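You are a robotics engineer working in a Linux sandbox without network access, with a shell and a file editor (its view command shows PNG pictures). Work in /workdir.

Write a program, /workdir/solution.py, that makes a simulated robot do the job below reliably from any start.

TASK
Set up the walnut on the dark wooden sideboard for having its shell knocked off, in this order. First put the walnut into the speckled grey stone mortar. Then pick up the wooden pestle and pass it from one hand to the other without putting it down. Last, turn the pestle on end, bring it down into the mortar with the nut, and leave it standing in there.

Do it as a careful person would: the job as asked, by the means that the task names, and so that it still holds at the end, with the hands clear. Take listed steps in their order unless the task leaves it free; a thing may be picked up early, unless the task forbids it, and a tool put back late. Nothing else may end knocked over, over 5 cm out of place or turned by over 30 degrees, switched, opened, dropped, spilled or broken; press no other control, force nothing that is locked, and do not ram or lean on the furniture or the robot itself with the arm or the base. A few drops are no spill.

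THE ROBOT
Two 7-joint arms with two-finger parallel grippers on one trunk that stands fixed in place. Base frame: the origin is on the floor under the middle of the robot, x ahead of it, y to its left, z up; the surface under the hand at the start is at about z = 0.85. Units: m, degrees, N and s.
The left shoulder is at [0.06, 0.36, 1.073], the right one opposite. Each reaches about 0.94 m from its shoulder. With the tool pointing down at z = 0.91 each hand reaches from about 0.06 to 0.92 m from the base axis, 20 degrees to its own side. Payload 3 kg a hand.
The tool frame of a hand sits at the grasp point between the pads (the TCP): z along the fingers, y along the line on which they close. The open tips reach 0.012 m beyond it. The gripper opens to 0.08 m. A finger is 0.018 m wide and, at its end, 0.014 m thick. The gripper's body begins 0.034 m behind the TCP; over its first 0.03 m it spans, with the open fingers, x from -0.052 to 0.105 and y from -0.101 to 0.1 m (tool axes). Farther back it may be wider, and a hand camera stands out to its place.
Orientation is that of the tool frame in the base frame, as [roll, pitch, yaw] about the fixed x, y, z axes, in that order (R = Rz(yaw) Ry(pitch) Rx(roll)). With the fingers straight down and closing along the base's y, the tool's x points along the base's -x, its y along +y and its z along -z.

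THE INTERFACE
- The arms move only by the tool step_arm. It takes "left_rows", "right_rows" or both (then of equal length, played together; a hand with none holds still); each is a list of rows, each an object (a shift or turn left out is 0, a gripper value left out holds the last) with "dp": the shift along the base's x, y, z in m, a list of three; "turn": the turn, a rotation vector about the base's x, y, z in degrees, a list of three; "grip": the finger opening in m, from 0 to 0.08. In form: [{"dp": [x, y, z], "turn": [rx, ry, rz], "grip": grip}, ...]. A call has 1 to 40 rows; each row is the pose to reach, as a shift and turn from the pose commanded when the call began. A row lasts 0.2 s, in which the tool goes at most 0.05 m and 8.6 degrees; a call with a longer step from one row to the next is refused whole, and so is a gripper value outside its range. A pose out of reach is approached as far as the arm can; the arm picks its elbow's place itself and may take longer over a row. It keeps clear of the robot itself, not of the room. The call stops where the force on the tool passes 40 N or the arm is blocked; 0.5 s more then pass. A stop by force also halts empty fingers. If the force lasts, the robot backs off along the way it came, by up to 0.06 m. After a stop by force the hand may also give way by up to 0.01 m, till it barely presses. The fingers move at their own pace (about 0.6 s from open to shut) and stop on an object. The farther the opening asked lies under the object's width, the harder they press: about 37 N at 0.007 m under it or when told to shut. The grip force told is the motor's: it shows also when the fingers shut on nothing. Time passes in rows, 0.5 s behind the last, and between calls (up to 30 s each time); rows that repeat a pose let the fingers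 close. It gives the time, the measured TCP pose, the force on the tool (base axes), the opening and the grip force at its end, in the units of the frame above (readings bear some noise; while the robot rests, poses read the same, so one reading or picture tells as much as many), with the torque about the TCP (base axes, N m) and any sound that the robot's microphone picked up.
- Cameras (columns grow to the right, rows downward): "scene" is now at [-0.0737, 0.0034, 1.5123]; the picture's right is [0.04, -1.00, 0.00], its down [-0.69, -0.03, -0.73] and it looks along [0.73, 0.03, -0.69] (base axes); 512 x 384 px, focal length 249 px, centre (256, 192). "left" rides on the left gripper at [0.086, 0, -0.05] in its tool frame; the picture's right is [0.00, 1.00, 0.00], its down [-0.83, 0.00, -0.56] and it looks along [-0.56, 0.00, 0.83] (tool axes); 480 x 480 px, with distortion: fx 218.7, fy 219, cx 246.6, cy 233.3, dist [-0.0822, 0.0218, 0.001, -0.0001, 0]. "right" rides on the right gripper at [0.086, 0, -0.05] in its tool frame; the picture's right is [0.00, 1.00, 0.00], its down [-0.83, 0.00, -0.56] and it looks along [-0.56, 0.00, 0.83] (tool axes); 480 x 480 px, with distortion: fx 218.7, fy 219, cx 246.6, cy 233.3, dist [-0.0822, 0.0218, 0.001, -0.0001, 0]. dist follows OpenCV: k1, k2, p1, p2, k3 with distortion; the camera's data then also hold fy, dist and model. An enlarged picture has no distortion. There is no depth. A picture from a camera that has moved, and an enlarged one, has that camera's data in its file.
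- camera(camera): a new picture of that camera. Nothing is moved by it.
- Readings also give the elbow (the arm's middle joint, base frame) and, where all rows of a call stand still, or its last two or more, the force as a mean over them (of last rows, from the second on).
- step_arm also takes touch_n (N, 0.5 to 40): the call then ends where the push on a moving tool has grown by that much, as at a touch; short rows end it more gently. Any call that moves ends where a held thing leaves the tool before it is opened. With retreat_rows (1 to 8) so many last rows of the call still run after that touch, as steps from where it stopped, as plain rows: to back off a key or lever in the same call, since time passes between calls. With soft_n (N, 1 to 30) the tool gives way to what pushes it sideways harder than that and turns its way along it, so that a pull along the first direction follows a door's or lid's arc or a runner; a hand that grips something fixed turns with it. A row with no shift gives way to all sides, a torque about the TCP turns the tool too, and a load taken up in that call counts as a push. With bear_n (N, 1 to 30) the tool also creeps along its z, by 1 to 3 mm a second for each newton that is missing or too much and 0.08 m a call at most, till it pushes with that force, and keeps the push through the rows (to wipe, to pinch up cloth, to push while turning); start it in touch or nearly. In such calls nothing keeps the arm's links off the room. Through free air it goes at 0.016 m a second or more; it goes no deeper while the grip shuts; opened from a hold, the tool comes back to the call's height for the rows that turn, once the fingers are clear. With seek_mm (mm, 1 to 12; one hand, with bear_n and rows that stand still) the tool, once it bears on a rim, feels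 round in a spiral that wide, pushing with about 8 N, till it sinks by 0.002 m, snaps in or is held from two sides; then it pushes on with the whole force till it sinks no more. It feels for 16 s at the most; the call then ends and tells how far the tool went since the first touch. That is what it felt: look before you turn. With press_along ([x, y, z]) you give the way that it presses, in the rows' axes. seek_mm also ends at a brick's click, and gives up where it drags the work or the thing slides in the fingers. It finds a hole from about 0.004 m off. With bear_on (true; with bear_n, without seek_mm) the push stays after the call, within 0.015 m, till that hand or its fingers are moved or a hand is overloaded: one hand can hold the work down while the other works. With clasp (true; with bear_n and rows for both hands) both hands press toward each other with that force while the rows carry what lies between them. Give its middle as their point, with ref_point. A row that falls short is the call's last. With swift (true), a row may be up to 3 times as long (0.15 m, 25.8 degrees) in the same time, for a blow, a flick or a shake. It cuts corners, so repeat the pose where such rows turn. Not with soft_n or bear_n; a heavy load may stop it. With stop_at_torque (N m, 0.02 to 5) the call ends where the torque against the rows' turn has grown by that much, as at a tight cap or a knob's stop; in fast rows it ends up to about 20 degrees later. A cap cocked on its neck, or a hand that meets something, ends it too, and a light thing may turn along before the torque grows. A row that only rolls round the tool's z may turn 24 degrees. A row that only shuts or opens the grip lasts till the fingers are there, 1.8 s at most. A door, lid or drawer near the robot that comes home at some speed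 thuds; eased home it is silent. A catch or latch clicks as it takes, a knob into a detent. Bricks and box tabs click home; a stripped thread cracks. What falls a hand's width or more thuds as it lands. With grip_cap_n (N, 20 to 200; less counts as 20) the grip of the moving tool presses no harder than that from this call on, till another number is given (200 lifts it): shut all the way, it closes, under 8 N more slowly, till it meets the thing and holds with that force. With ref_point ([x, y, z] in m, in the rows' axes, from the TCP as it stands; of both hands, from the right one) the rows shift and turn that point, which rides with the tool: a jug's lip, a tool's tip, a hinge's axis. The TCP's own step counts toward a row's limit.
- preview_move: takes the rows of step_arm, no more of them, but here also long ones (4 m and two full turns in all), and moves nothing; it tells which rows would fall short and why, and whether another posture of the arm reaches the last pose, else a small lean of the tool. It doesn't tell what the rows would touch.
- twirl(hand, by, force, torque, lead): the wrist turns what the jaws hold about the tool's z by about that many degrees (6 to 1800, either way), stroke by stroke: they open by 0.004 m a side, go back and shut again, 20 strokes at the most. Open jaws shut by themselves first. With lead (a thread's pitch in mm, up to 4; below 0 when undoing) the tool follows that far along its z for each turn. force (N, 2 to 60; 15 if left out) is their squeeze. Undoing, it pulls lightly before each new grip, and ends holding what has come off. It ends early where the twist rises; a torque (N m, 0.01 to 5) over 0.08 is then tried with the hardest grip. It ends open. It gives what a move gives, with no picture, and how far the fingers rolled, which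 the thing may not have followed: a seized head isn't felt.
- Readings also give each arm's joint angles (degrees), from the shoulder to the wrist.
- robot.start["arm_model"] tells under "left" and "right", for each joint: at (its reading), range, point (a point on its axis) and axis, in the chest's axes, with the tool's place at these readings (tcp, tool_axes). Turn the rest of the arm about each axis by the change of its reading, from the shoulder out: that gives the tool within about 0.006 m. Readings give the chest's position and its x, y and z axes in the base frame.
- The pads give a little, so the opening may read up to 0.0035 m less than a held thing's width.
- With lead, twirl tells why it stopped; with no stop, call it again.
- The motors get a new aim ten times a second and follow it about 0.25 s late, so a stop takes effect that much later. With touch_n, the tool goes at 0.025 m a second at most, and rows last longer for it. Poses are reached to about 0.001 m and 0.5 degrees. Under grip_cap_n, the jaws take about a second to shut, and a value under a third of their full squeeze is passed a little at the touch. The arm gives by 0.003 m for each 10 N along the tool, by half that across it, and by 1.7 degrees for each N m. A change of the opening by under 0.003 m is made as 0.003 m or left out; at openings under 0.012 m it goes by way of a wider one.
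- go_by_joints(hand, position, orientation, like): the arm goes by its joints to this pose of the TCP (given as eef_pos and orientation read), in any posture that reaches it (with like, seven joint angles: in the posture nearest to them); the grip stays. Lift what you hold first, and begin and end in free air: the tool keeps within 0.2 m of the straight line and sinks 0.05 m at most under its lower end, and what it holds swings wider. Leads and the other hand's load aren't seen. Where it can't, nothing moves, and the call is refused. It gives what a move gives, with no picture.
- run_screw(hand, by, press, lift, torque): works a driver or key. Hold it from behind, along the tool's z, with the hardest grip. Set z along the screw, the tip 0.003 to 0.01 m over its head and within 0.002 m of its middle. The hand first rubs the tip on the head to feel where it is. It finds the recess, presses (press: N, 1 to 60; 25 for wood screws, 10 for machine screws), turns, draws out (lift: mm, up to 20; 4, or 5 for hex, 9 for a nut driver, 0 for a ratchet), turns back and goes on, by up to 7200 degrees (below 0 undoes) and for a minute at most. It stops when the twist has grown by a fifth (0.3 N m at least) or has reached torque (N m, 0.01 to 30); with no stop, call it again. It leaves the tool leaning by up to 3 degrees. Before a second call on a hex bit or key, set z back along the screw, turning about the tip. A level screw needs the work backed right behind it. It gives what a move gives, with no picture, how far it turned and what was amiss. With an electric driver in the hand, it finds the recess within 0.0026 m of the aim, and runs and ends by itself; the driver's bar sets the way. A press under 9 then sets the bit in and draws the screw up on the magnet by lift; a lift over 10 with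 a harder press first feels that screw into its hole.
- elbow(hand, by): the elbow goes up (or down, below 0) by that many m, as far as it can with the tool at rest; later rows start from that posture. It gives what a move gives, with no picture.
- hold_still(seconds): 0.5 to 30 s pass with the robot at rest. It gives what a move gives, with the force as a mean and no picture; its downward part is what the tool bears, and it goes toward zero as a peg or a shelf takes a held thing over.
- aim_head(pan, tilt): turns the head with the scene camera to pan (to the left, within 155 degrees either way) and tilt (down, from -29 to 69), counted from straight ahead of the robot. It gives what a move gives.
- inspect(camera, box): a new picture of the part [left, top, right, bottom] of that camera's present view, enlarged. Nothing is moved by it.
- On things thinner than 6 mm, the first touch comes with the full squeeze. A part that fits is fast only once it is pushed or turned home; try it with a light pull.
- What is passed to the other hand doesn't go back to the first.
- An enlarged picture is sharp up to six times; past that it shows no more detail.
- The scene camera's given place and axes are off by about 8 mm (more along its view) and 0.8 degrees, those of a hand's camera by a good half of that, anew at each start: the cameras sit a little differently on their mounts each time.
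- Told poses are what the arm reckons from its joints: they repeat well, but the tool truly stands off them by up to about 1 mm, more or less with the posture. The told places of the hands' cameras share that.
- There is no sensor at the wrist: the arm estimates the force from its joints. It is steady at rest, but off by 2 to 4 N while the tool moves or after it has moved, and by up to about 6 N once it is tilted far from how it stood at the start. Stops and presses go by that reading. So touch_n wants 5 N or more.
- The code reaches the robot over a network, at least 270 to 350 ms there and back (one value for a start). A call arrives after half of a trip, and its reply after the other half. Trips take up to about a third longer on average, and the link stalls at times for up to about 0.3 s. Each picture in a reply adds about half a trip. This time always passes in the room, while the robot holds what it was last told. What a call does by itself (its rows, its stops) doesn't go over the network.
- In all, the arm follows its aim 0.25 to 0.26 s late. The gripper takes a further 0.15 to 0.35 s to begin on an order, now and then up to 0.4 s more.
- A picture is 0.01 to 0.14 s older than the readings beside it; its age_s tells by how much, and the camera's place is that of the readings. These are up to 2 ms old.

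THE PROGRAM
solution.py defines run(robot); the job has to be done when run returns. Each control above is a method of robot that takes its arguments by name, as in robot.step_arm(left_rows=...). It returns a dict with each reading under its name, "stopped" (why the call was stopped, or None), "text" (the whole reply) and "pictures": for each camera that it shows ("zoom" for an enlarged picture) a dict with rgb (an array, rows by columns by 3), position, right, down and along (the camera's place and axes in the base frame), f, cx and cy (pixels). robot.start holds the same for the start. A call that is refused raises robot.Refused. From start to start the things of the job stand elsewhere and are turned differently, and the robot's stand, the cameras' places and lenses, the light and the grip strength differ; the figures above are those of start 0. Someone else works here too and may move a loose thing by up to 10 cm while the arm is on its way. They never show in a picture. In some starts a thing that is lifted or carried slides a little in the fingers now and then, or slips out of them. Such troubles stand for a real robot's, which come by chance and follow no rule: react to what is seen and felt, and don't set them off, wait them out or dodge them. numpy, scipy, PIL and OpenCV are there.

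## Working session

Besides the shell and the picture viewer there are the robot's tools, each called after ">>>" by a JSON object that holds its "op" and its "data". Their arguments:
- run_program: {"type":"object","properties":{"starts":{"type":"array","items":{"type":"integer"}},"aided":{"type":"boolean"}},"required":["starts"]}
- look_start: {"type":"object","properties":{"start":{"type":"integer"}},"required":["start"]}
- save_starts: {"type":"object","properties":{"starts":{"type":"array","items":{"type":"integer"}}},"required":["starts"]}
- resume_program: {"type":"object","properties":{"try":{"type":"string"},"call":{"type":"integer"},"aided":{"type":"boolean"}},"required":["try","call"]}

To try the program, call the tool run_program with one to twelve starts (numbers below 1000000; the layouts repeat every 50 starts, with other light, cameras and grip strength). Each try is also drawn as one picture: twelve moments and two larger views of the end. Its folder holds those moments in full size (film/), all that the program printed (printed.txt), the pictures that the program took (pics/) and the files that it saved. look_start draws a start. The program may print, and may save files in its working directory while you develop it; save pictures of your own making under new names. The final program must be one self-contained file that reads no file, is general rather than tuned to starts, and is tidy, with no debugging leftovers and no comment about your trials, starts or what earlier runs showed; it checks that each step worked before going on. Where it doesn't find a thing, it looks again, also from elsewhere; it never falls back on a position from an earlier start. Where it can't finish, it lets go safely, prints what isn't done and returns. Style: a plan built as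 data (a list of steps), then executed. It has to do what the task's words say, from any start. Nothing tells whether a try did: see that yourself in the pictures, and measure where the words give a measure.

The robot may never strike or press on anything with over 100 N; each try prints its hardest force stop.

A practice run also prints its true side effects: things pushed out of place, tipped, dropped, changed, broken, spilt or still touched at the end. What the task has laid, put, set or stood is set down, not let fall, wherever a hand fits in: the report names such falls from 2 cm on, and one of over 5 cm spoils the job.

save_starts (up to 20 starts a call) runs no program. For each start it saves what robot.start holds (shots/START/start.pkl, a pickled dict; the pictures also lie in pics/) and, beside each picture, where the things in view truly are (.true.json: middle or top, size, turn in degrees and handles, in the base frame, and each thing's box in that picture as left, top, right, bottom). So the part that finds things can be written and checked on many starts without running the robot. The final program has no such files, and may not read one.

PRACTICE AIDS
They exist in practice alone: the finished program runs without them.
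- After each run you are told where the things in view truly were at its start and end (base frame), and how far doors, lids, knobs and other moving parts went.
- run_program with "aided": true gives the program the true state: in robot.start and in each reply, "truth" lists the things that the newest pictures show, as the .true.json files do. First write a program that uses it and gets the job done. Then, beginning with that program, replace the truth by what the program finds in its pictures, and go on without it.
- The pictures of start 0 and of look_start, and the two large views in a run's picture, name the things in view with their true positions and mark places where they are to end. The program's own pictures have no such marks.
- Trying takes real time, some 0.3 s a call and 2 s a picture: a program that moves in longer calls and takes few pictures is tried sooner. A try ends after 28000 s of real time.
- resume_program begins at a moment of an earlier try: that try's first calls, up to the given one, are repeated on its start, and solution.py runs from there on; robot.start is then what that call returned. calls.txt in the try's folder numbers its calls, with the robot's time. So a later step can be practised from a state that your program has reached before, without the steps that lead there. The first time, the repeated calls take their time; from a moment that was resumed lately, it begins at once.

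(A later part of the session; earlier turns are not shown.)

```bash
cd /workdir && cat build.sh && ls && wc -l p*.py solution.py
```

```text
#!/bin/sh
cd /workdir
cat p1_geo.py p2a.py p2b.py p3_plan.py p4_hand.py p5_job.py > sol.py
if [ "$1" = final ]; then cp sol.py solution.py; else cat sol.py dev_tail.py $1 > solution.py; fi
python3 -m pyflakes sol.py 2>/dev/null; python3 -c "import solution" && wc -l sol.py
build.sh
dev_tail.py
dv.py
e1.py
ed.py
fake.py
ft.sh
kin.py
lg.sh
lib0.py
lk.py
m.py
mont.py
p1_geo.py
p2a.py
p2b.py
p3_plan.py
p4_hand.py
p5_job.py
pics
runs
sh.py
shots
sol.py
sol_019.py
solution.py
start0
summ.py
t1.py
t_cal.py
t_held.py
t_knob.py
t_map.py
t_park.py
t_prof.py
t_see.py
t_sv.py
t_two.py
t_vis.py
v
x1.py
x2.py
x_room.py
   155 p1_geo.py
   131 p2a.py
   258 p2b.py
   229 p3_plan.py
   241 p4_hand.py
   583 p5_job.py
  1657 solution.py
  3254 total
```

```bash
cd /workdir && cat p1_geo.py p2a.py
```

```text
"""Walnut into the mortar, pestle from hand to hand, pestle stood in the mortar.

The job is the list PLAN at the end of this file. Things are found with the two
hand cameras, and every move is first played through on a model of the arm and
of the room. Lengths are in metres, angles in degrees, places in the base frame.
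"""
from collections import namedtuple
from functools import lru_cache
from itertools import product

import cv2
import numpy as np
from scipy import ndimage
from scipy.spatial.distance import cdist
from scipy.spatial.transform import Rotation

# ------------------------------------------------------------------ shapes

X, Y, Z = np.eye(3)
CIRCLE = np.array([(np.cos(a), np.sin(a), 0) for a in np.radians(np.arange(0, 360, 15))])
TOP = 0.85                      # height of the sideboard's top
TOP_DEPTH = 0.48                # from its back edge to its front edge
TOP_FREE = 0.67                 # from the record player to its right end
RIM, FLOOR = TOP + 0.09, TOP + 0.024    # heights of the mortar's rim and floor
RIM_INNER, RIM_OUTER = 0.05, 0.065
CAMERA, CAMERA_AXIS = np.array([0.086, 0, -0.05]), np.array([-0.56, 0, 0.83])     # in a hand's tool frame

# Outlines as (place along the axis, radius); a pestle's axis points to its head.
PROFILE = {
    "walnut": [(-0.016 * np.cos(a), 0.0168 * np.sin(a)) for a in np.linspace(0, np.pi, 13)],
    "pestle": [(-0.074, 0), (-0.074, 0.0095), (-0.067, 0.0135), (-0.043, 0.0102), (0.006, 0.0122),
               (0.049, 0.018), (0.063, 0.018), (0.074, 0.0105), (0.074, 0)],
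    "mortar": [(-0.045, 0), (-0.045, 0.041), (-0.025, 0.0484), (-0.002, 0.0625), (0.045, 0.065), (0.045, 0)],
    "tin": [(0.012, 0), (0.012, 0.043), (0.015, 0.043), (0.015, 0)],
    "block": [(-0.005, 0), (-0.005, 0.027), (0.022, 0.027), (0.022, 0)],
}
MIDDLE = {"walnut": TOP + 0.0155, "pestle": TOP + 0.016, "mortar": TOP + 0.045,
          "tin": TOP + 0.015, "block": TOP + 0.022}

# ---------------------------------------------------------------- geometry

Thing = namedtuple("Thing", "centre axis")
Pose = namedtuple("Pose", "p R")


def unit(v):
    v = np.asarray(v, float)
    return v / np.maximum(np.linalg.norm(v, axis=-1, keepdims=True), 1e-12)


def length(v):
    return np.linalg.norm(v, axis=-1)


def flat(v):
    return np.asarray(v, float) * [1, 1, 0]


def at_height(point, z):
    return flat(point) + z * Z


def turn(axis, angle):
    return Rotation.from_rotvec(unit(axis) * angle, degrees=True).as_matrix()


def turn_between(first, second):
    """Rotation vector that takes one orientation to the other."""
    return Rotation.from_matrix(second @ first.T).as_rotvec(degrees=True)


def angle_between(a, b):
    return float(np.degrees(np.arccos(np.clip(unit(a) @ unit(b), -1, 1))))


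def swing(a, b):
    """Smallest rotation that takes direction a to direction b."""
    return turn(np.cross(a, b), angle_between(a, b))


def frame(z, x):
    """Orientation with this z axis and its x axis as near to x as can be."""
    z = unit(z)
    x = unit(x - z * (x @ z))
    return np.stack([x, np.cross(z, x), z], axis=1)


def to_base(pose, thing):
    return Thing(pose.p + pose.R @ thing.centre, pose.R @ thing.axis)


def to_tool(pose, thing):
    return Thing((thing.centre - pose.p) @ pose.R, thing.axis @ pose.R)


def apart(first, second):
    """How far a thing's ends have gone, at most."""
    return length(first.centre - second.centre) + 0.07 * length(first.axis - second.axis)


def shifted(pose, shift):
    return Pose(pose.p + shift, pose.R)


def backed(pose, distance):
    """The pose drawn back along the fingers."""
    return shifted(pose, -distance * pose.R[:, 2])


def radius_at(name, along):
    """A thing's radius at this place along its axis."""
    return np.interp(along, *np.transpose(PROFILE[name][1:-1]))


def beads(thing, half, count=7):
    """Points along a thing's axis."""
    return thing.centre + np.linspace(-half, half, count)[:, None] * thing.axis


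def hand_boxes(opening):
    """The gripper as boxes (low corner, high corner) in its tool frame; fingers first."""
    half = opening / 2
    boxes = []
    for width, inner, outer, back, tip in ((0.009, 0, 0.014, -0.006, 0.012),
                                           (0.01, 0.009, 0.021, -0.016, -0.006),
                                           (0.0105, 0.012, 0.026, -0.034, -0.016)):
        boxes.append([(-width, half + inner, back), (width, half + outer, tip)])
        boxes.append([(-width, -half - outer, back), (width, -half - inner, tip)])
    boxes += [[(-0.021, -0.102, -0.07), (0.021, 0.102, -0.034)],
              [(-0.026, -0.104, -0.125), (0.026, 0.102, -0.07)],
              [(-0.052, -0.017, -0.082), (-0.02, 0.017, -0.044)],
              [(0.02, -0.008, -0.098), (0.075, 0.008, -0.066)],
              [(0.07, -0.015, -0.083), (0.106, 0.015, -0.047)]]
    return np.array(boxes)


class Board:
    """The sideboard's top: x runs from its back edge into the wall, y along it to the left."""

    def __init__(self, origin, toward_wall):
        self.origin = origin
        self.axes = frame(Z, toward_wall)

    def local(self, points):
        return (points - self.origin) @ self.axes

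    def place(self, x, y, z=TOP):
        return self.origin + np.stack(np.broadcast_arrays(x, y, z), axis=-1) @ self.axes.T

    def inset(self, points, wall=0):
        """How far points lie within the free top, whose corner by the record player is the origin."""
        x, y, _ = np.moveaxis(self.local(points), -1, 0)
        return np.minimum.reduce([wall - x, x + TOP_DEPTH, -y, y + TOP_FREE])


# ---------------------------------------------------------------- pictures

def sample(image, pixels, outside=0.0):
    """Values of a one-channel image at (column, row) positions."""
    return ndimage.map_coordinates(image, [pixels[..., 1], pixels[..., 0]], order=1, cval=outside)


def fill(mask, pixels):
    """Paint the convex hull of the pixel positions into the mask."""
    hull = cv2.convexHull(np.round(np.clip(pixels, -9000, 9000) * 16).astype(np.int32).reshape(-1, 2))
    cv2.fillConvexPoly(mask, hull, 1, shift=4)


class View:
    """A hand camera's picture with its geometry."""

    def __init__(self, picture, pose, opening, mount_error):
        self.rgb = cv2.GaussianBlur(np.asarray(picture["rgb"], np.float32), (0, 0), 0.8) + 4
        self.shape = self.rgb.shape[:2]
        self.hands = [(pose, opening)]                      # those that may be in the way
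        self.position = np.array(picture["position"]) + pose.R @ mount_error[:3]
        told = np.array([picture["right"], picture["down"], picture["along"]]).T
        self.axes = turn(told[:, 2], mount_error[3]) @ told
        self.focal = np.array([picture["f"], picture.get("fy", picture["f"])])
        self.middle = np.array([picture["cx"], picture["cy"]]) - 0.5
        self.radial = np.array(picture.get("dist", (0, 0)))[:2]
        self.covered = np.zeros(self.shape, np.uint8)       # by what the hand carries

    def _distortion(self, xy):
        r2 = np.minimum((xy ** 2).sum(-1, keepdims=True), 9)
        return 1 + self.radial[0] * r2 + self.radial[1] * r2 ** 2

    def project(self, points):
        local = (points - self.position) @ self.axes
        xy = local[..., :2] / np.maximum(local[..., 2:], 1e-3)
        return self.middle + self.focal * xy * self._distortion(xy)

    def on_level(self, pixels, z):
        """Where the rays through these pixels meet a height."""
        seen = xy = (pixels - self.middle) / self.focal
        for _ in range(6):
            xy = seen / self._distortion(xy)
        rays = np.concatenate([xy, np.ones_like(xy[..., :1])], axis=-1) @ self.axes.T
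        return self.position + rays * (z - self.position[2]) / np.minimum(rays[..., 2:], -1e-3)

    def scale(self, point):
        """Pixels a metre at this point."""
        return self.focal[0] / max((point - self.position) @ self.axes[:, 2], 0.02)

    def shows(self, points):
        """Which points lie in the picture and not behind a hand or its load."""
        pixels = self.project(points)
        shown = ((pixels > 3) & (pixels < np.array(self.shape[::-1]) - 4)).all(-1)
        for pose, opening in self.hands:
            eye = (self.position - pose.p) @ pose.R
            rays = ((points - self.position) @ pose.R)[..., None, None, :] + 1e-9
            crossings = (hand_boxes(opening)[:8] + [[-0.0008], [0.0008]] - eye) / rays
            enter, leave = crossings.min(-2).max(-1), crossings.max(-2).min(-1)
            shown &= ~((enter < np.minimum(leave, 0.97)) & (leave > 0)).any(-1)
        return shown & (sample(self.covered, pixels) == 0)

    def balance(self, top_points):
        """Colour maps that don't depend on the light, with the dark wood at these points as reference."""
        pixels = self.project(top_points[self.shows(top_points)]).astype(int)
        wood = self.rgb[pixels[:, 1], pixels[:, 0]] if len(pixels) > 20 else self.rgb.reshape(-1, 3)
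        red, green, blue = np.moveaxis(self.rgb / np.median(wood, axis=0) * [1.5, 1, 0.72], 2, 0)
        self.bright = green
        self.pale = (0.3 - (red - blue) / (red + blue)) / 0.14
        self.grey = np.clip(self.pale, 0, 1)
        self.tan = np.maximum(green - 1.15 * blue, 0)
        self.yellow = (blue < 0.475 * green) & (self.tan > 0.8)


def strongest_fall(image, pixels, normals, reach):
    """Along each normal: how far away the image falls most steeply, and by how much."""
    reach = int(np.ceil(reach))
    steps = np.arange(-reach - 4, reach + 5)
    profiles = sample(image, pixels[:, None] + steps[:, None] * normals[:, None], np.nan)
    falls = np.nan_to_num(ndimage.correlate1d(profiles, [0.2, 0.4, 0.4, 0, -0.4, -0.4, -0.2], axis=1))
    best = np.argmax((falls * (1 - 0.4 * (steps / reach) ** 2))[:, 4:-4], axis=1) + 4
    before, peak, after = (falls[np.arange(len(best)), best + k] for k in (-1, 0, 1))
    fraction = 0.5 * (after - before) / np.maximum(2 * peak - before - after, 1e-9)
    return steps[best] + np.clip(fraction, -1, 1), peak


def robust_step(slopes, misses, weights, spread):
    """Least-squares change of the parameters, in which far-off misses count little."""
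    step, trust = np.zeros(slopes.shape[1]), np.ones(len(misses))
    for _ in range(6):
        weighted = slopes.T * (weights * trust)
        step = np.linalg.solve(weighted @ slopes + 0.05 * np.eye(len(step)), weighted @ misses)
        trust = 1 / (1 + ((misses - slopes @ step) / spread) ** 2) ** 2
    return step


def pad_edges(opening):
    """Points on the outline of the dark finger pads with their ways along it and outward (tool frame)."""
    half, rows = opening / 2, []
    for side, t in product((-1, 1), np.linspace(0.15, 0.85, 8)):
        across = side * (half + 0.002 + 0.0065 * t)
        rows += [[(0.00875, across, 0.0097), Y, Z],
                 [(-0.00875, across, -0.0056), Y, -X],
                 [(0.00875, side * (half + 0.0093), -0.005 + 0.014 * t), Z, side * Y]]
    return np.moveaxis(np.array(rows), 1, 0)


def find_mount_error(picture, pose, opening):
    """Shift (tool frame) and roll of a hand camera from its told place, and how well the pads fit it."""
    points, along, outward = pad_edges(opening) @ pose.R.T
    points = points + pose.p
    view = View(picture, pose, opening, np.zeros(4))
    dark = -np.log(view.rgb.mean(2))
    sideways, depths = np.arange(-0.014, 0.0141, 0.0007), np.arange(-0.024, 0.0241, 0.002)
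    shifts = np.array(list(product(sideways, sideways, depths))) @ view.axes.T
    inside, outside = (sample(dark, view.project(points + step * outward - shifts[:, None]))
                       for step in (-0.001, 0.001))
    error = np.append(shifts[np.argmax(np.clip(inside - outside, -0.5, 0.5).mean(1))] @ pose.R, 0)
    nudges = np.diag([0.001, 0.001, 0.001, 0.5])
    for _ in range(3):
        view = View(picture, pose, opening, error)
        pixels = view.project(points)
        tangents = unit(view.project(points + 0.001 * along) - pixels)
        normals = view.project(points + 0.001 * outward) - pixels
        normals = unit(normals - tangents * (normals * tangents).sum(1, keepdims=True))
        misses, falls = strongest_fall(dark, pixels, normals, 4)
        slopes = np.stack([((View(picture, pose, opening, error + nudge).project(points) - pixels) * normals).sum(1)
                           for nudge in nudges], axis=1)
        error = error + nudges @ robust_step(slopes, misses, np.clip(falls / 0.4, 0, 1), 2.5)
    return error, np.mean((np.abs(misses) < 2) & (falls > 0.2))
```

```bash
cd /workdir && cat p2b.py p3_plan.py
```

```text
# ---------------------------------------------------------- finding things

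def surface(name, thing, spacing=0.004, around=48):
    """Grid of points on a thing: along its outline by round its axis."""
    corners = np.array(PROFILE[name], float)
    rings = np.concatenate([np.linspace(a, b, int(length(b - a) / spacing) + 1, endpoint=False)
                            for a, b in zip(corners, corners[1:])] + [corners[-1:]])
    axes = frame(thing.axis, X if abs(thing.axis[0]) < 0.7 else Y)
    angles = np.linspace(0, 2 * np.pi, around + 1)[:, None]
    circle = np.cos(angles) * axes[:, 0] + np.sin(angles) * axes[:, 1]
    return thing.centre + rings[:, :1, None] * thing.axis + rings[:, 1:, None] * circle


def silhouette(view, name, thing):
    mask = np.zeros(view.shape, np.uint8)
    pixels = view.project(surface(name, thing, spacing=1, around=24))
    for i in range(len(pixels) - 1):
        fill(mask, pixels[i:i + 2])
    return mask


def outline(view, name, thing):
    """Visible points on the thing that form its outline, and the outward normals in the picture."""
    points = surface(name, thing)
    pixels = view.project(points)
    a, b = pixels[1:, 1:] - pixels[:-1, :-1], pixels[1:, :-1] - pixels[:-1, 1:]
    facing = a[..., 0] * b[..., 1] > a[..., 1] * b[..., 0]
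    i, j = np.nonzero(facing != np.roll(facing, 1, axis=1))
    k, m = np.nonzero(facing[1:] != facing[:-1])
    first = np.concatenate([points[i, j], points[k + 1, m]])
    second = np.concatenate([points[i + 1, j], points[k + 1, m + 1]])
    middles = (first + second) / 2
    normals = unit(view.project(second) - view.project(first))[:, ::-1] * [1, -1]
    mask = silhouette(view, name, thing).astype(float)
    fall = sum(side * sample(mask, view.project(middles) - 2.5 * side * normals) for side in (1, -1))
    keep = (np.abs(fall) > 0.7) & view.shows(middles)
    return middles[keep], (normals * np.sign(fall)[:, None])[keep]


def slides(*directions):
    return [(0.001 * unit(d), np.zeros(3)) for d in directions]


def turns(*axes):
    return [(np.zeros(3), 0.015 * unit(a)) for a in axes]


def resting(name):
    """The ways in which a thing can move while it rests on the top."""
    return slides(X, Y) + (turns(Z) if name == "pestle" else [])


def fit(views, name, thing, freedoms, reach=0.008, board=None, images=None):
    """Move a thing's outline onto the edges in the views; gives the thing and the share that matches.

    With a board, only the outline that stands against its top counts. The thing is
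    brighter than what surrounds it in the images.
    """
    images = images or [v.grey if name == "mortar" else np.log(v.tan + 0.15) for v in views]
    shifts, spins = np.moveaxis(np.array(freedoms), 1, 0)
    for share in (1, 0.8, 0.5, 0.3, 0.2, 0):
        slopes, misses, falls, spreads = [], [], [], []
        for view, image in zip(views, images):
            points, normals = outline(view, name, thing)
            if board is not None:
                keep = board.local(view.on_level(view.project(points), TOP))[:, 0] < -0.012
                points, normals = points[keep], normals[keep]
            pixels, scale = view.project(points), view.scale(thing.centre)
            span, leeway = max(3, share * reach * scale), max(2, 0.0018 * scale)
            miss, fall = strongest_fall(image, pixels, normals, span)
            moved = points + shifts[:, None] + np.cross(spins[:, None], points - thing.centre)
            slopes.append(((view.project(moved) - pixels) * normals).sum(-1).T / leeway)
            misses.append(miss / leeway)
            falls.append(fall)
            spreads.append(np.full(len(miss), max(2.5, 0.5 * span) / leeway))
        slopes, misses, falls, spreads = map(np.concatenate, (slopes, misses, falls, spreads))
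        if len(misses) < 12:
            return thing, 0.0
        step = robust_step(slopes, misses, np.clip(falls / 0.1, 0, 4), spreads)
        thing = Thing(thing.centre + step @ shifts, Rotation.from_rotvec(step @ spins).apply(thing.axis))
    return thing, float(np.mean((np.abs(misses - slopes @ step) < 1) & (falls > 0.15)))


def better(*finds):
    return max(finds, key=lambda find: find[1])


def find_board(views):
    """The sideboard, from the line where its top meets the wall and from the record player's tone arm."""
    along, angles, places = np.arange(-0.15, 0.3, 0.005), np.arange(-14, 14.1, 0.25), np.arange(0.6, 1.05, 0.002)
    x = places[:, None] - np.tan(np.radians(angles))[:, None, None] * along
    edge = np.stack(np.broadcast_arrays(x, along, TOP), axis=-1)
    score = 0
    for view in views:
        wall = view.grey * np.clip(view.bright / 1.5, 0, 1)
        beyond, before = (sample(wall, view.project(edge + step * X), np.nan) for step in (0.009, -0.009))
        score = score + np.nan_to_num(beyond - before).mean(-1) / len(views)
    i, j = np.unravel_index(np.argmax(score), score.shape)
    if score[i, j] < 0.15:
        return None
    board = Board(places[j] * X, turn(Z, angles[i]) @ X)

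    along = np.arange(0.1, 0.75, 0.002)
    rod = board.place(np.arange(-0.37, -0.21, 0.005), along[:, None], TOP + 0.119)
    score = 0
    for view in views:
        white = view.grey * np.clip(view.bright / 2, 0, 1)
        right, on, left = (sample(white, view.project(rod + step * Y), np.nan) for step in (-0.018, 0, 0.018))
        score = np.maximum(score, np.nan_to_num(on - np.maximum(left, right)).mean(-1))
    if score.max() < 0.2:
        return None
    return Board(board.place(0, along[np.argmax(score)] - 0.05, 0), board.axes[:, 0])


def find_mortar(view, board):
    """The mortar is where grey speckles fill its shape and end round it; gives it and a quality."""
    shade = np.log(view.bright)
    speckles = cv2.medianBlur(np.abs(shade - cv2.GaussianBlur(shade, (0, 0), 3)).astype(np.float32), 5)
    stone = view.grey * np.clip((cv2.blur(speckles, (5, 5)) - 0.035) / 0.035, 0, 1)
    places = board.place(np.arange(-TOP_DEPTH + 0.03, -0.055, 0.008)[:, None],
                         np.arange(-TOP_FREE + 0.02, -0.04, 0.008), MIDDLE["mortar"]).reshape(-1, 1, 3)
    body = np.concatenate([radius * CIRCLE[::2] + z * Z for radius, z in
                           ((0.037, -0.035), (0.055, 0.005), (0.058, 0.045), (0.03, 0.045))])
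    seen = view.shows(places + body)
    within, beyond = (sample(stone, view.project(places + size * body)) * seen for size in (1, 1.7))
    score = (within - 0.5 * beyond).sum(1) / np.maximum(seen.sum(1), 0.6 * len(body))
    best = None, 0.0
    for _ in range(3):
        if score.max() > 0.4:
            guess = Thing(places[np.argmax(score), 0], Z)
            mortar, edges = fit([view], "mortar", guess, resting("mortar"), 0.012, board)
            best = better(best, (mortar, edges * min(1, score.max() / 0.6)))
            score[length(places[:, 0] - guess.centre) < 0.025] = 0
    return best


def blobs(view, board, mask):
    """Patches of the mask that lie on the sideboard in full view, each as a mask and its pixels."""
    square = np.ones((3, 3), np.uint8)
    mask = cv2.morphologyEx(mask.astype(np.uint8), cv2.MORPH_CLOSE, square)
    mask = cv2.morphologyEx(ndimage.binary_fill_holes(mask).astype(np.uint8), cv2.MORPH_OPEN, square)
    count, labels, stats, middles = cv2.connectedComponentsWithStats(mask)
    for label in range(1, count):
        place = view.on_level(middles[label], MIDDLE["pestle"])
        if stats[label, cv2.CC_STAT_AREA] >= 25 and board.inset(place) > -0.012:
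            patch = labels == label
            fringe = patch & ~ndimage.binary_erosion(patch)
            if view.shows(view.on_level(np.argwhere(fringe)[:, ::-1], TOP)).mean() > 0.96:
                yield patch, np.argwhere(patch)[:, ::-1].astype(float)


def overlap(a, b):
    return np.logical_and(a, b).sum() / max(np.logical_or(a, b).sum(), 1)


def match_blob(view, name, mask, pixels):
    """Best place of a lying thing to explain a patch, and how well the two overlap."""
    level = MIDDLE[name] + (0 if name == "pestle" else np.mean(PROFILE[name], axis=0)[0])
    spots = view.on_level(pixels, level)
    guesses = [Thing(at_height(view.on_level(pixels.mean(0), level), MIDDLE[name]), Z)]
    if name == "pestle":
        axis = np.linalg.eigh(np.cov(spots.T))[1][:, -1]
        along = (spots - spots.mean(0)) @ axis
        centre = spots.mean(0) + axis * (along.min() + along.max()) / 2
        guesses = [Thing(centre, unit(side * axis + 0.045 * Z)) for side in (1, -1)]
    best = None, 0.0
    for thing in guesses:
        if overlap(silhouette(view, name, thing), mask) > 0.35:
            thing, edges = fit([view], name, thing, resting(name))
            match = overlap(silhouette(view, name, thing), mask) * (0.6 + 0.4 * edges)
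            best = better(best, (thing, match))
    return best


def find_things(view, board, wanted):
    """Those of the wanted things that this view shows well on the sideboard: name -> (thing, quality)."""
    found = {}
    taken = np.zeros(view.shape, np.uint8)
    mortar, quality = find_mortar(view, board)
    if quality > 0.6:
        found["mortar"] = mortar, quality
        taken |= silhouette(view, "mortar", mortar)
    for names, masks in ((["tin"], [view.yellow, view.tan > 0.8]),
                         (["pestle", "block", "walnut"], [view.tan > level for level in (0.2, 0.29, 0.38, 0.48)])):
        options = [(name, mask, *match_blob(view, name, mask, pixels))
                   for whole in masks for mask, pixels in blobs(view, board, whole & (taken == 0))
                   for name in names if name in wanted]
        for name, mask, thing, match in sorted(options, key=lambda option: -option[3]):
            if match > (0.62 if name in ("walnut", "pestle") else 0.5) and name not in found and taken[mask].mean() < 0.3:
                found[name] = thing, match
                taken |= cv2.dilate(silhouette(view, name, thing), np.ones((5, 5), np.uint8))
    return found


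def coloured_in_mortar(view, mortar):
    """Mask of what is not grey within the mortar's opening."""
    opening = np.zeros(view.shape, np.uint8)
    fill(opening, view.project(at_height(mortar.centre, RIM) + 0.048 * CIRCLE))
    return (cv2.blur(view.grey, (3, 3)) < 0.3) & (opening > view.covered)


def find_nut_in_mortar(views, mortar):
    """The walnut as a coloured disc on the mortar's floor, or None."""
    view, steps = views[-1], np.arange(-0.028, 0.029, 0.002)
    places = np.array([at_height(mortar.centre, FLOOR) + (x, y, 0.0155)
                       for x, y in product(steps, steps) if np.hypot(x, y) < 0.028])
    disc = np.concatenate([r * CIRCLE for r in (0.005, 0.01, 0.014)]) @ frame(places[0] - view.position, X).T
    score = sample(coloured_in_mortar(view, mortar).astype(float), view.project(places[:, None] + disc)).mean(1)
    if score.max() < 0.4:
        return None
    guess = Thing(places[score > score.max() - 0.02].mean(0), Z)
    nut, quality = fit([view], "walnut", guess, resting("walnut"), 0.005, images=[-view.pale])
    return nut if quality > 0.4 else None


def find_pestle_in_mortar(views, mortar):
    """The pestle with its head on the mortar's floor, upright or leaning on the rim; or None."""
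    floor = at_height(mortar.centre, FLOOR)
    masks = [coloured_in_mortar(view, mortar) | (view.tan > 0.3) for view in views]

    def match(thing):
        inner = [silhouette(view, "pestle", thing) for view in views]
        outer = [cv2.dilate(shape, np.ones((9, 9), np.uint8)) > shape for shape in inner]
        return sum(2 * mask[shape > 0].sum() - int(shape.sum()) - mask[fringe].sum()
                   for mask, shape, fringe in zip(masks, inner, outer))
    guesses = []
    for way, (aside, lean) in product(CIRCLE, ((0.007, 0), (0.017, 0), (0.018, 19), (0.005, 28), (-0.015, 40))):
        up = turn(np.cross(Z, way), lean) @ Z
        guesses.append(Thing(floor + aside * way + 0.075 * up, -up))
    fits = [fit(views, "pestle", guess, slides(X, Y) + turns(X, Y)) for guess in sorted(guesses, key=match)[-4:]]
    return better((None, 0.4), *fits)[0]


def find_held_pestle(views, pose, hold):
    """The pestle in a hand, where it may have slid along the pads or swung between them; or None.

    The farther it is from how it was held, the better it has to match.
    """
    before = to_base(pose, hold)
    fits = [fit(views, "pestle", before, slides(X, Y, Z))]
    for angle in (0, -8, 8, -18, 18, -30, 30):
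        guess = to_base(Pose(pose.p, pose.R @ turn(Y, angle)), hold)
        pivots = [(np.cross(spin, guess.centre - pose.p), spin)
                  for _, spin in turns(pose.R[:, 1], np.cross(pose.R[:, 1], guess.axis))]
        fits.append(fit(views, "pestle", guess, slides(X, Y, Z) + pivots))
    return better((None, 0.25), *((pestle, quality * (1 - 0.04 * angle_between(pestle.axis, before.axis) ** 0.5))
                                  for pestle, quality in fits
                                  if length(np.cross(pestle.centre - pose.p, pestle.axis)) < 0.016))[0]


def register(view, mortar, board):
    """Correct the place of a far camera a little, so that it sees the mortar where close views saw it."""
    seen, quality = fit([view], "mortar", mortar, slides(*view.axes.T[:2]), 0.01, board)
    if quality > 0.5 and apart(seen, mortar) < 0.009:
        view.position = view.position + mortar.centre - seen.centre
    return view


# ------------------------------------------------- models of arm and room

Posture = namedtuple("Posture", "angles tool points axes")
Balls = namedtuple("Balls", "centres radii")

# What stands fixed, as boxes in the sideboard's frame.
FIXTURES = np.array([[(0.005, -2, 0), (1, 2, 3)],                       # wall
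                     [(-0.02, -2, 0), (1, 0.01 - TOP_FREE, 3)],         # door frame
                     [(-0.21, -2, TOP + 0.66), (1, 2, 3)],              # shelf
                     [(-0.11, -2, TOP + 0.54), (1, 2, 3)],              # its brackets
                     [(-0.475, 0, 0), (-0.117, 0.42, TOP + 0.11)],      # record player
                     [(-0.42, 0.025, 0), (-0.14, 0.4, TOP + 0.135)],    # its tone arm and platter
                     [(-0.022, -0.08, 0), (1, -0.02, TOP + 0.145)]])    # its plug and lead
# Half length and radius of a cylinder round each loose thing.
BULK = {"walnut": (0.016, 0.018), "pestle": (0.074, 0.018), "mortar": (0.045, RIM_OUTER),
        "tin": (0.015, 0.045), "block": (0.023, 0.034)}


class Arm:
    """An arm's joints. Like the robot, it follows poses with as little joint motion as it can."""

    def __init__(self, model, chest, inward):
        self.rest, self.limits = np.array(model["at"]), np.array(model["range"])
        self.limits[0], self.limits[2] = (-100, 110), (-80, 80)     # keeps the elbow up
        self.limits[3, 0] = 34                                      # and short of straight
        self.points = chest.p + np.array(model["point"]) @ chest.R.T
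        self.axes = unit(model["axis"]) @ chest.R.T
        self.crosses = np.cross(np.eye(3), self.axes[:, None])
        self.tool = Pose(chest.p + chest.R @ model["tcp"], chest.R @ np.array(model["tool_axes"]).T)
        self.inward = inward

    def posture(self, angles):
        change = np.radians(angles - self.rest)[:, None, None]
        spins = np.eye(3) + np.sin(change) * self.crosses + (1 - np.cos(change)) * (self.crosses @ self.crosses)
        rotation, shift, points, axes = np.eye(3), np.zeros(3), [], []
        for point, axis, spin in zip(self.points, self.axes, spins):
            points.append(rotation @ point + shift)
            axes.append(rotation @ axis)
            rotation = rotation @ spin
            shift = points[-1] - rotation @ point
        tool = Pose(rotation @ self.tool.p + shift, rotation @ self.tool.R)
        return Posture(angles, tool, np.array(points), np.array(axes))

    def leeway(self, posture):
        """Degrees from the nearest joint limit."""
        return min((posture.angles - self.limits[:, 0]).min(), (self.limits[:, 1] - posture.angles).min())

    def follow(self, posture, poses):
        """The postures along these poses, or None if the arm can't get through."""
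        postures, least = [], min(2, self.leeway(posture) - 1)
        for pose in poses:
            for _ in range(8):
                twist = 0.5 * np.cross(posture.tool.R.T, pose.R.T).sum(0)
                miss = np.concatenate([pose.p - posture.tool.p, 0.3 * twist])
                if length(miss) < 0.0004:
                    break
                rates = np.vstack([np.cross(posture.axes, posture.tool.p - posture.points).T, 0.3 * posture.axes.T])
                step = rates.T @ np.linalg.solve(rates @ rates.T + 5e-5 * np.eye(6), miss)
                posture = self.posture(posture.angles + np.degrees(step))
            if length(miss) >= 0.0004 or self.leeway(posture) < least:
                return None
            postures.append(posture)
        return postures

    def links(self, posture):
        """Balls that cover elbow, forearm and wrist."""
        elbow, wrist = posture.points[3:5]
        back = posture.axes[4] * np.sign(posture.axes[4] @ (elbow - wrist))
        forearm = np.array([(0.38, 0, 0.07), (0.3, 0, 0.065), (0.22, 0, 0.065), (0.14, 0.06, 0.05),
                            (0.07, 0.08, 0.05), (0, 0.075, 0.062), (0, 0, 0.058)])
        flange = np.array([(0, 0, -0.15, 0.05), (0, 0, -0.2, 0.05), (0, 0, -0.25, 0.055),
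                           (0.04, 0.06, -0.13, 0.033), (0.04, -0.06, -0.13, 0.033)])
        return Balls(np.vstack([elbow, wrist + forearm[:, :2] @ [back, self.inward * posture.axes[5]],
                                posture.tool.p + flange[:, :3] @ posture.tool.R.T]),
                     np.concatenate([[0.09], forearm[:, 2], flange[:, 3]]))


@lru_cache(maxsize=64)
def hand_points(opening):
    """Points along all edges of the gripper (tool frame)."""
    edges = []
    for box, corner, axis in product(hand_boxes(opening), product((0, 1), repeat=3), range(3)):
        if corner[axis] == 0:
            start, span = box[corner, range(3)], (box[1] - box[0]) * np.eye(3)[axis]
            edges.append(np.linspace(start, start + span, int(length(span) / 0.012) + 2))
    return np.unique(np.concatenate(edges).round(5), axis=0)


def box_distance(points, boxes):
    gaps = np.maximum(boxes[:, 0] - points[:, None], points[:, None] - boxes[:, 1])
    return (length(np.maximum(gaps, 0)) + np.minimum(gaps.max(-1), 0)).min(-1)


def over_top(points):
    """The top's height is known well, so the space over it counts ten times as much as other space."""
    return 10 * (points[:, 2].min() - TOP - 0.001)


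class Room:
    """The sideboard, and where the loose things on it were last seen."""

    def __init__(self):
        self.board = None
        self.things = {}

    def distance(self, points, without=()):
        """From points to the nearest obstacle other than the sideboard's top."""
        nearest = box_distance(self.board.local(points), FIXTURES) if self.board else np.ones(len(points))
        for name, thing in self.things.items():
            if name not in without:
                along = (points - thing.centre) @ thing.axis
                across = length(points - thing.centre - along[:, None] * thing.axis)
                gaps = np.stack([np.abs(along), across], axis=-1) - BULK[name]
                if name == "mortar":
                    gaps[:, 1] = np.maximum(across - radius_at(name, along), RIM_INNER - across)
                nearest = np.minimum(nearest, length(np.maximum(gaps, 0)) + np.minimum(gaps.max(-1), 0))
        return nearest

    def top_points(self):
        """Points spread over the free top; before it is found, over the space in front of the robot."""
        if self.board is None:
            return np.array(list(product(np.arange(0.45, 0.76, 0.02), np.arange(-0.15, 0.26, 0.02), [TOP])))
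        return self.board.place(np.arange(0.02 - TOP_DEPTH, -0.01, 0.02)[:, None],
                                np.arange(0.02 - TOP_FREE, -0.01, 0.02)).reshape(-1, 3)

    def in_mortar(self, name):
        if name == "mortar" or not {name, "mortar"} <= set(self.things):
            return False
        return length(flat(self.things[name].centre - self.things["mortar"].centre)) < RIM_INNER

    def lean(self):
        """How far from upright the pestle is; 90 if it isn't in the mortar."""
        return angle_between(self.things["pestle"].axis, -Z) if self.in_mortar("pestle") else 90


# ------------------------------------------------------------ planning moves

def path(start, goal, step=0.035, long_way=False):
    """Poses at even steps to the goal; the roll about the fingers may go the long way round."""
    tilt = swing(start.R[:, 2], goal.R[:, 2])
    roll = turn_between(tilt @ start.R, goal.R) @ goal.R[:, 2]
    roll -= 360 * np.sign(roll) * long_way
    tilt = turn_between(np.eye(3), tilt)
    count = int(max(length(goal.p - start.p), 0.006 * np.hypot(length(tilt), roll)) / step) + 1
    shares = np.arange(1, count + 1)[:, None] / count
    tilts, rolls = (Rotation.from_rotvec(shares * whole, degrees=True).as_matrix() for whole in (tilt, roll * Z))
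    return [Pose(*pair) for pair in zip(start.p + shares * (goal.p - start.p), tilts @ start.R @ rolls)]


def routes(start, goal, step):
    """Ways to the goal: the straight one, then ever higher ones, then those that keep nearer to the robot.

    A way that is lower than the goal climbs to it only near its end.
    """
    for long_way in (False, True):
        if start.p[2] > TOP + 0.04:
            yield path(start, goal, step, long_way)
        for back, height in product((0, 0.06, 0.15), TOP + np.array([0.045, 0.085, 0.135, 0.19, 0.25, 0.32])):
            depth, level = max(start.p[0], goal.p[0]) - back, max(start.p[2], height)
            up, over = (Pose(np.array([min(end.p[0], depth), end.p[1], max(end.p[2], height)]), end.R)
                        for end in (start, goal))
            if height > min(start.p[2], goal.p[2]) - 0.02:
                across = [Pose(at_height(p, min(p[2], level)), R) for p, R in path(up, over, step, long_way)]
                climbs = [over.p[2] - 0.6 * max(length(flat(goal.p - pose.p)) - 0.11, 0) for pose in [up] + across]
                across = [Pose(at_height(p, max(p[2], z)), R) for (p, R), z in zip([up] + across, climbs)]
                yield path(start, across[0], 0.6 * step) + across[1:] + path(over, goal, step)


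def through(poses, step):
    return [pose for start, goal in zip(poses, poses[1:]) for pose in path(start, goal, step)]


def held(slant, along, depth, aside=0):
    """A thing between the pads (tool frame).

    Its axis slants by so much from the fingers toward the camera; it is gripped at
    this place along its axis, which lies so far beyond the TCP and, till the fingers
    shut, so far aside.
    """
    axis = turn(Y, slant) @ Z
    return Thing(depth * Z + aside * Y - along * axis, axis)


def pose_for(hold, thing, across):
    """The hand's pose that has a held thing at this place, with the fingers closing along `across`.

    Where the thing lies along both fingers as before a rake, `across` is the tool's x instead.
    """
    rotation = frame(thing.axis, across) @ frame(hold.axis, Y if abs(hold.axis[1]) < 0.7 else X).T
    return Pose(thing.centre - rotation @ hold.centre, rotation)


def around(axis, every):
    """Directions at right angles to an axis, from a level one on."""
    level = np.cross(axis, Z if abs(axis[2]) < 0.9 else X)
    return [turn(axis, angle) @ unit(level) for angle in np.arange(0, 360, every)]


def hover(pose):
    """Where the hand waits before it goes in to a pose: drawn back, and above all loose things."""
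    back = backed(pose, 0.1 if pose.p[2] < TOP + 0.05 else 0.07)
    return Pose(at_height(back.p, max(back.p[2], RIM + 0.045)), pose.R)


def facing(place, heading, lean):
    """A pose with the fingers down and leaning toward the heading, and the camera behind them."""
    return Pose(np.array(place), turn(Z, heading) @ turn(Y, -lean) @ frame(-Z, -X))


def looking_at(target, heading, lean, distance):
    """A pose as `facing` gives it, in which the hand's camera is aimed at the target from so far off."""
    rotation = facing(target, heading, lean).R
    return Pose(target - rotation @ (CAMERA + distance * CAMERA_AXIS), rotation)


def reach_into(mortar, rotation, opening):
    """The lowest pose with the fingers through the middle of the mortar's opening."""
    points = hand_points(opening) @ rotation.T
    middle = -0.032 * flat(rotation[:, 2])
    across = length(flat(points) - middle)
    over_rim = (across > RIM_INNER) & (across < RIM_OUTER + 0.008)
    return Pose(at_height(mortar.centre - middle, RIM + 0.0025 - points[over_rim, 2].min()), rotation)


def penalty(have, want):
    """Nothing where there is as much as wanted, rising to 1 where there is none."""
    return max(0.0, 1 - have / want) ** 2
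```

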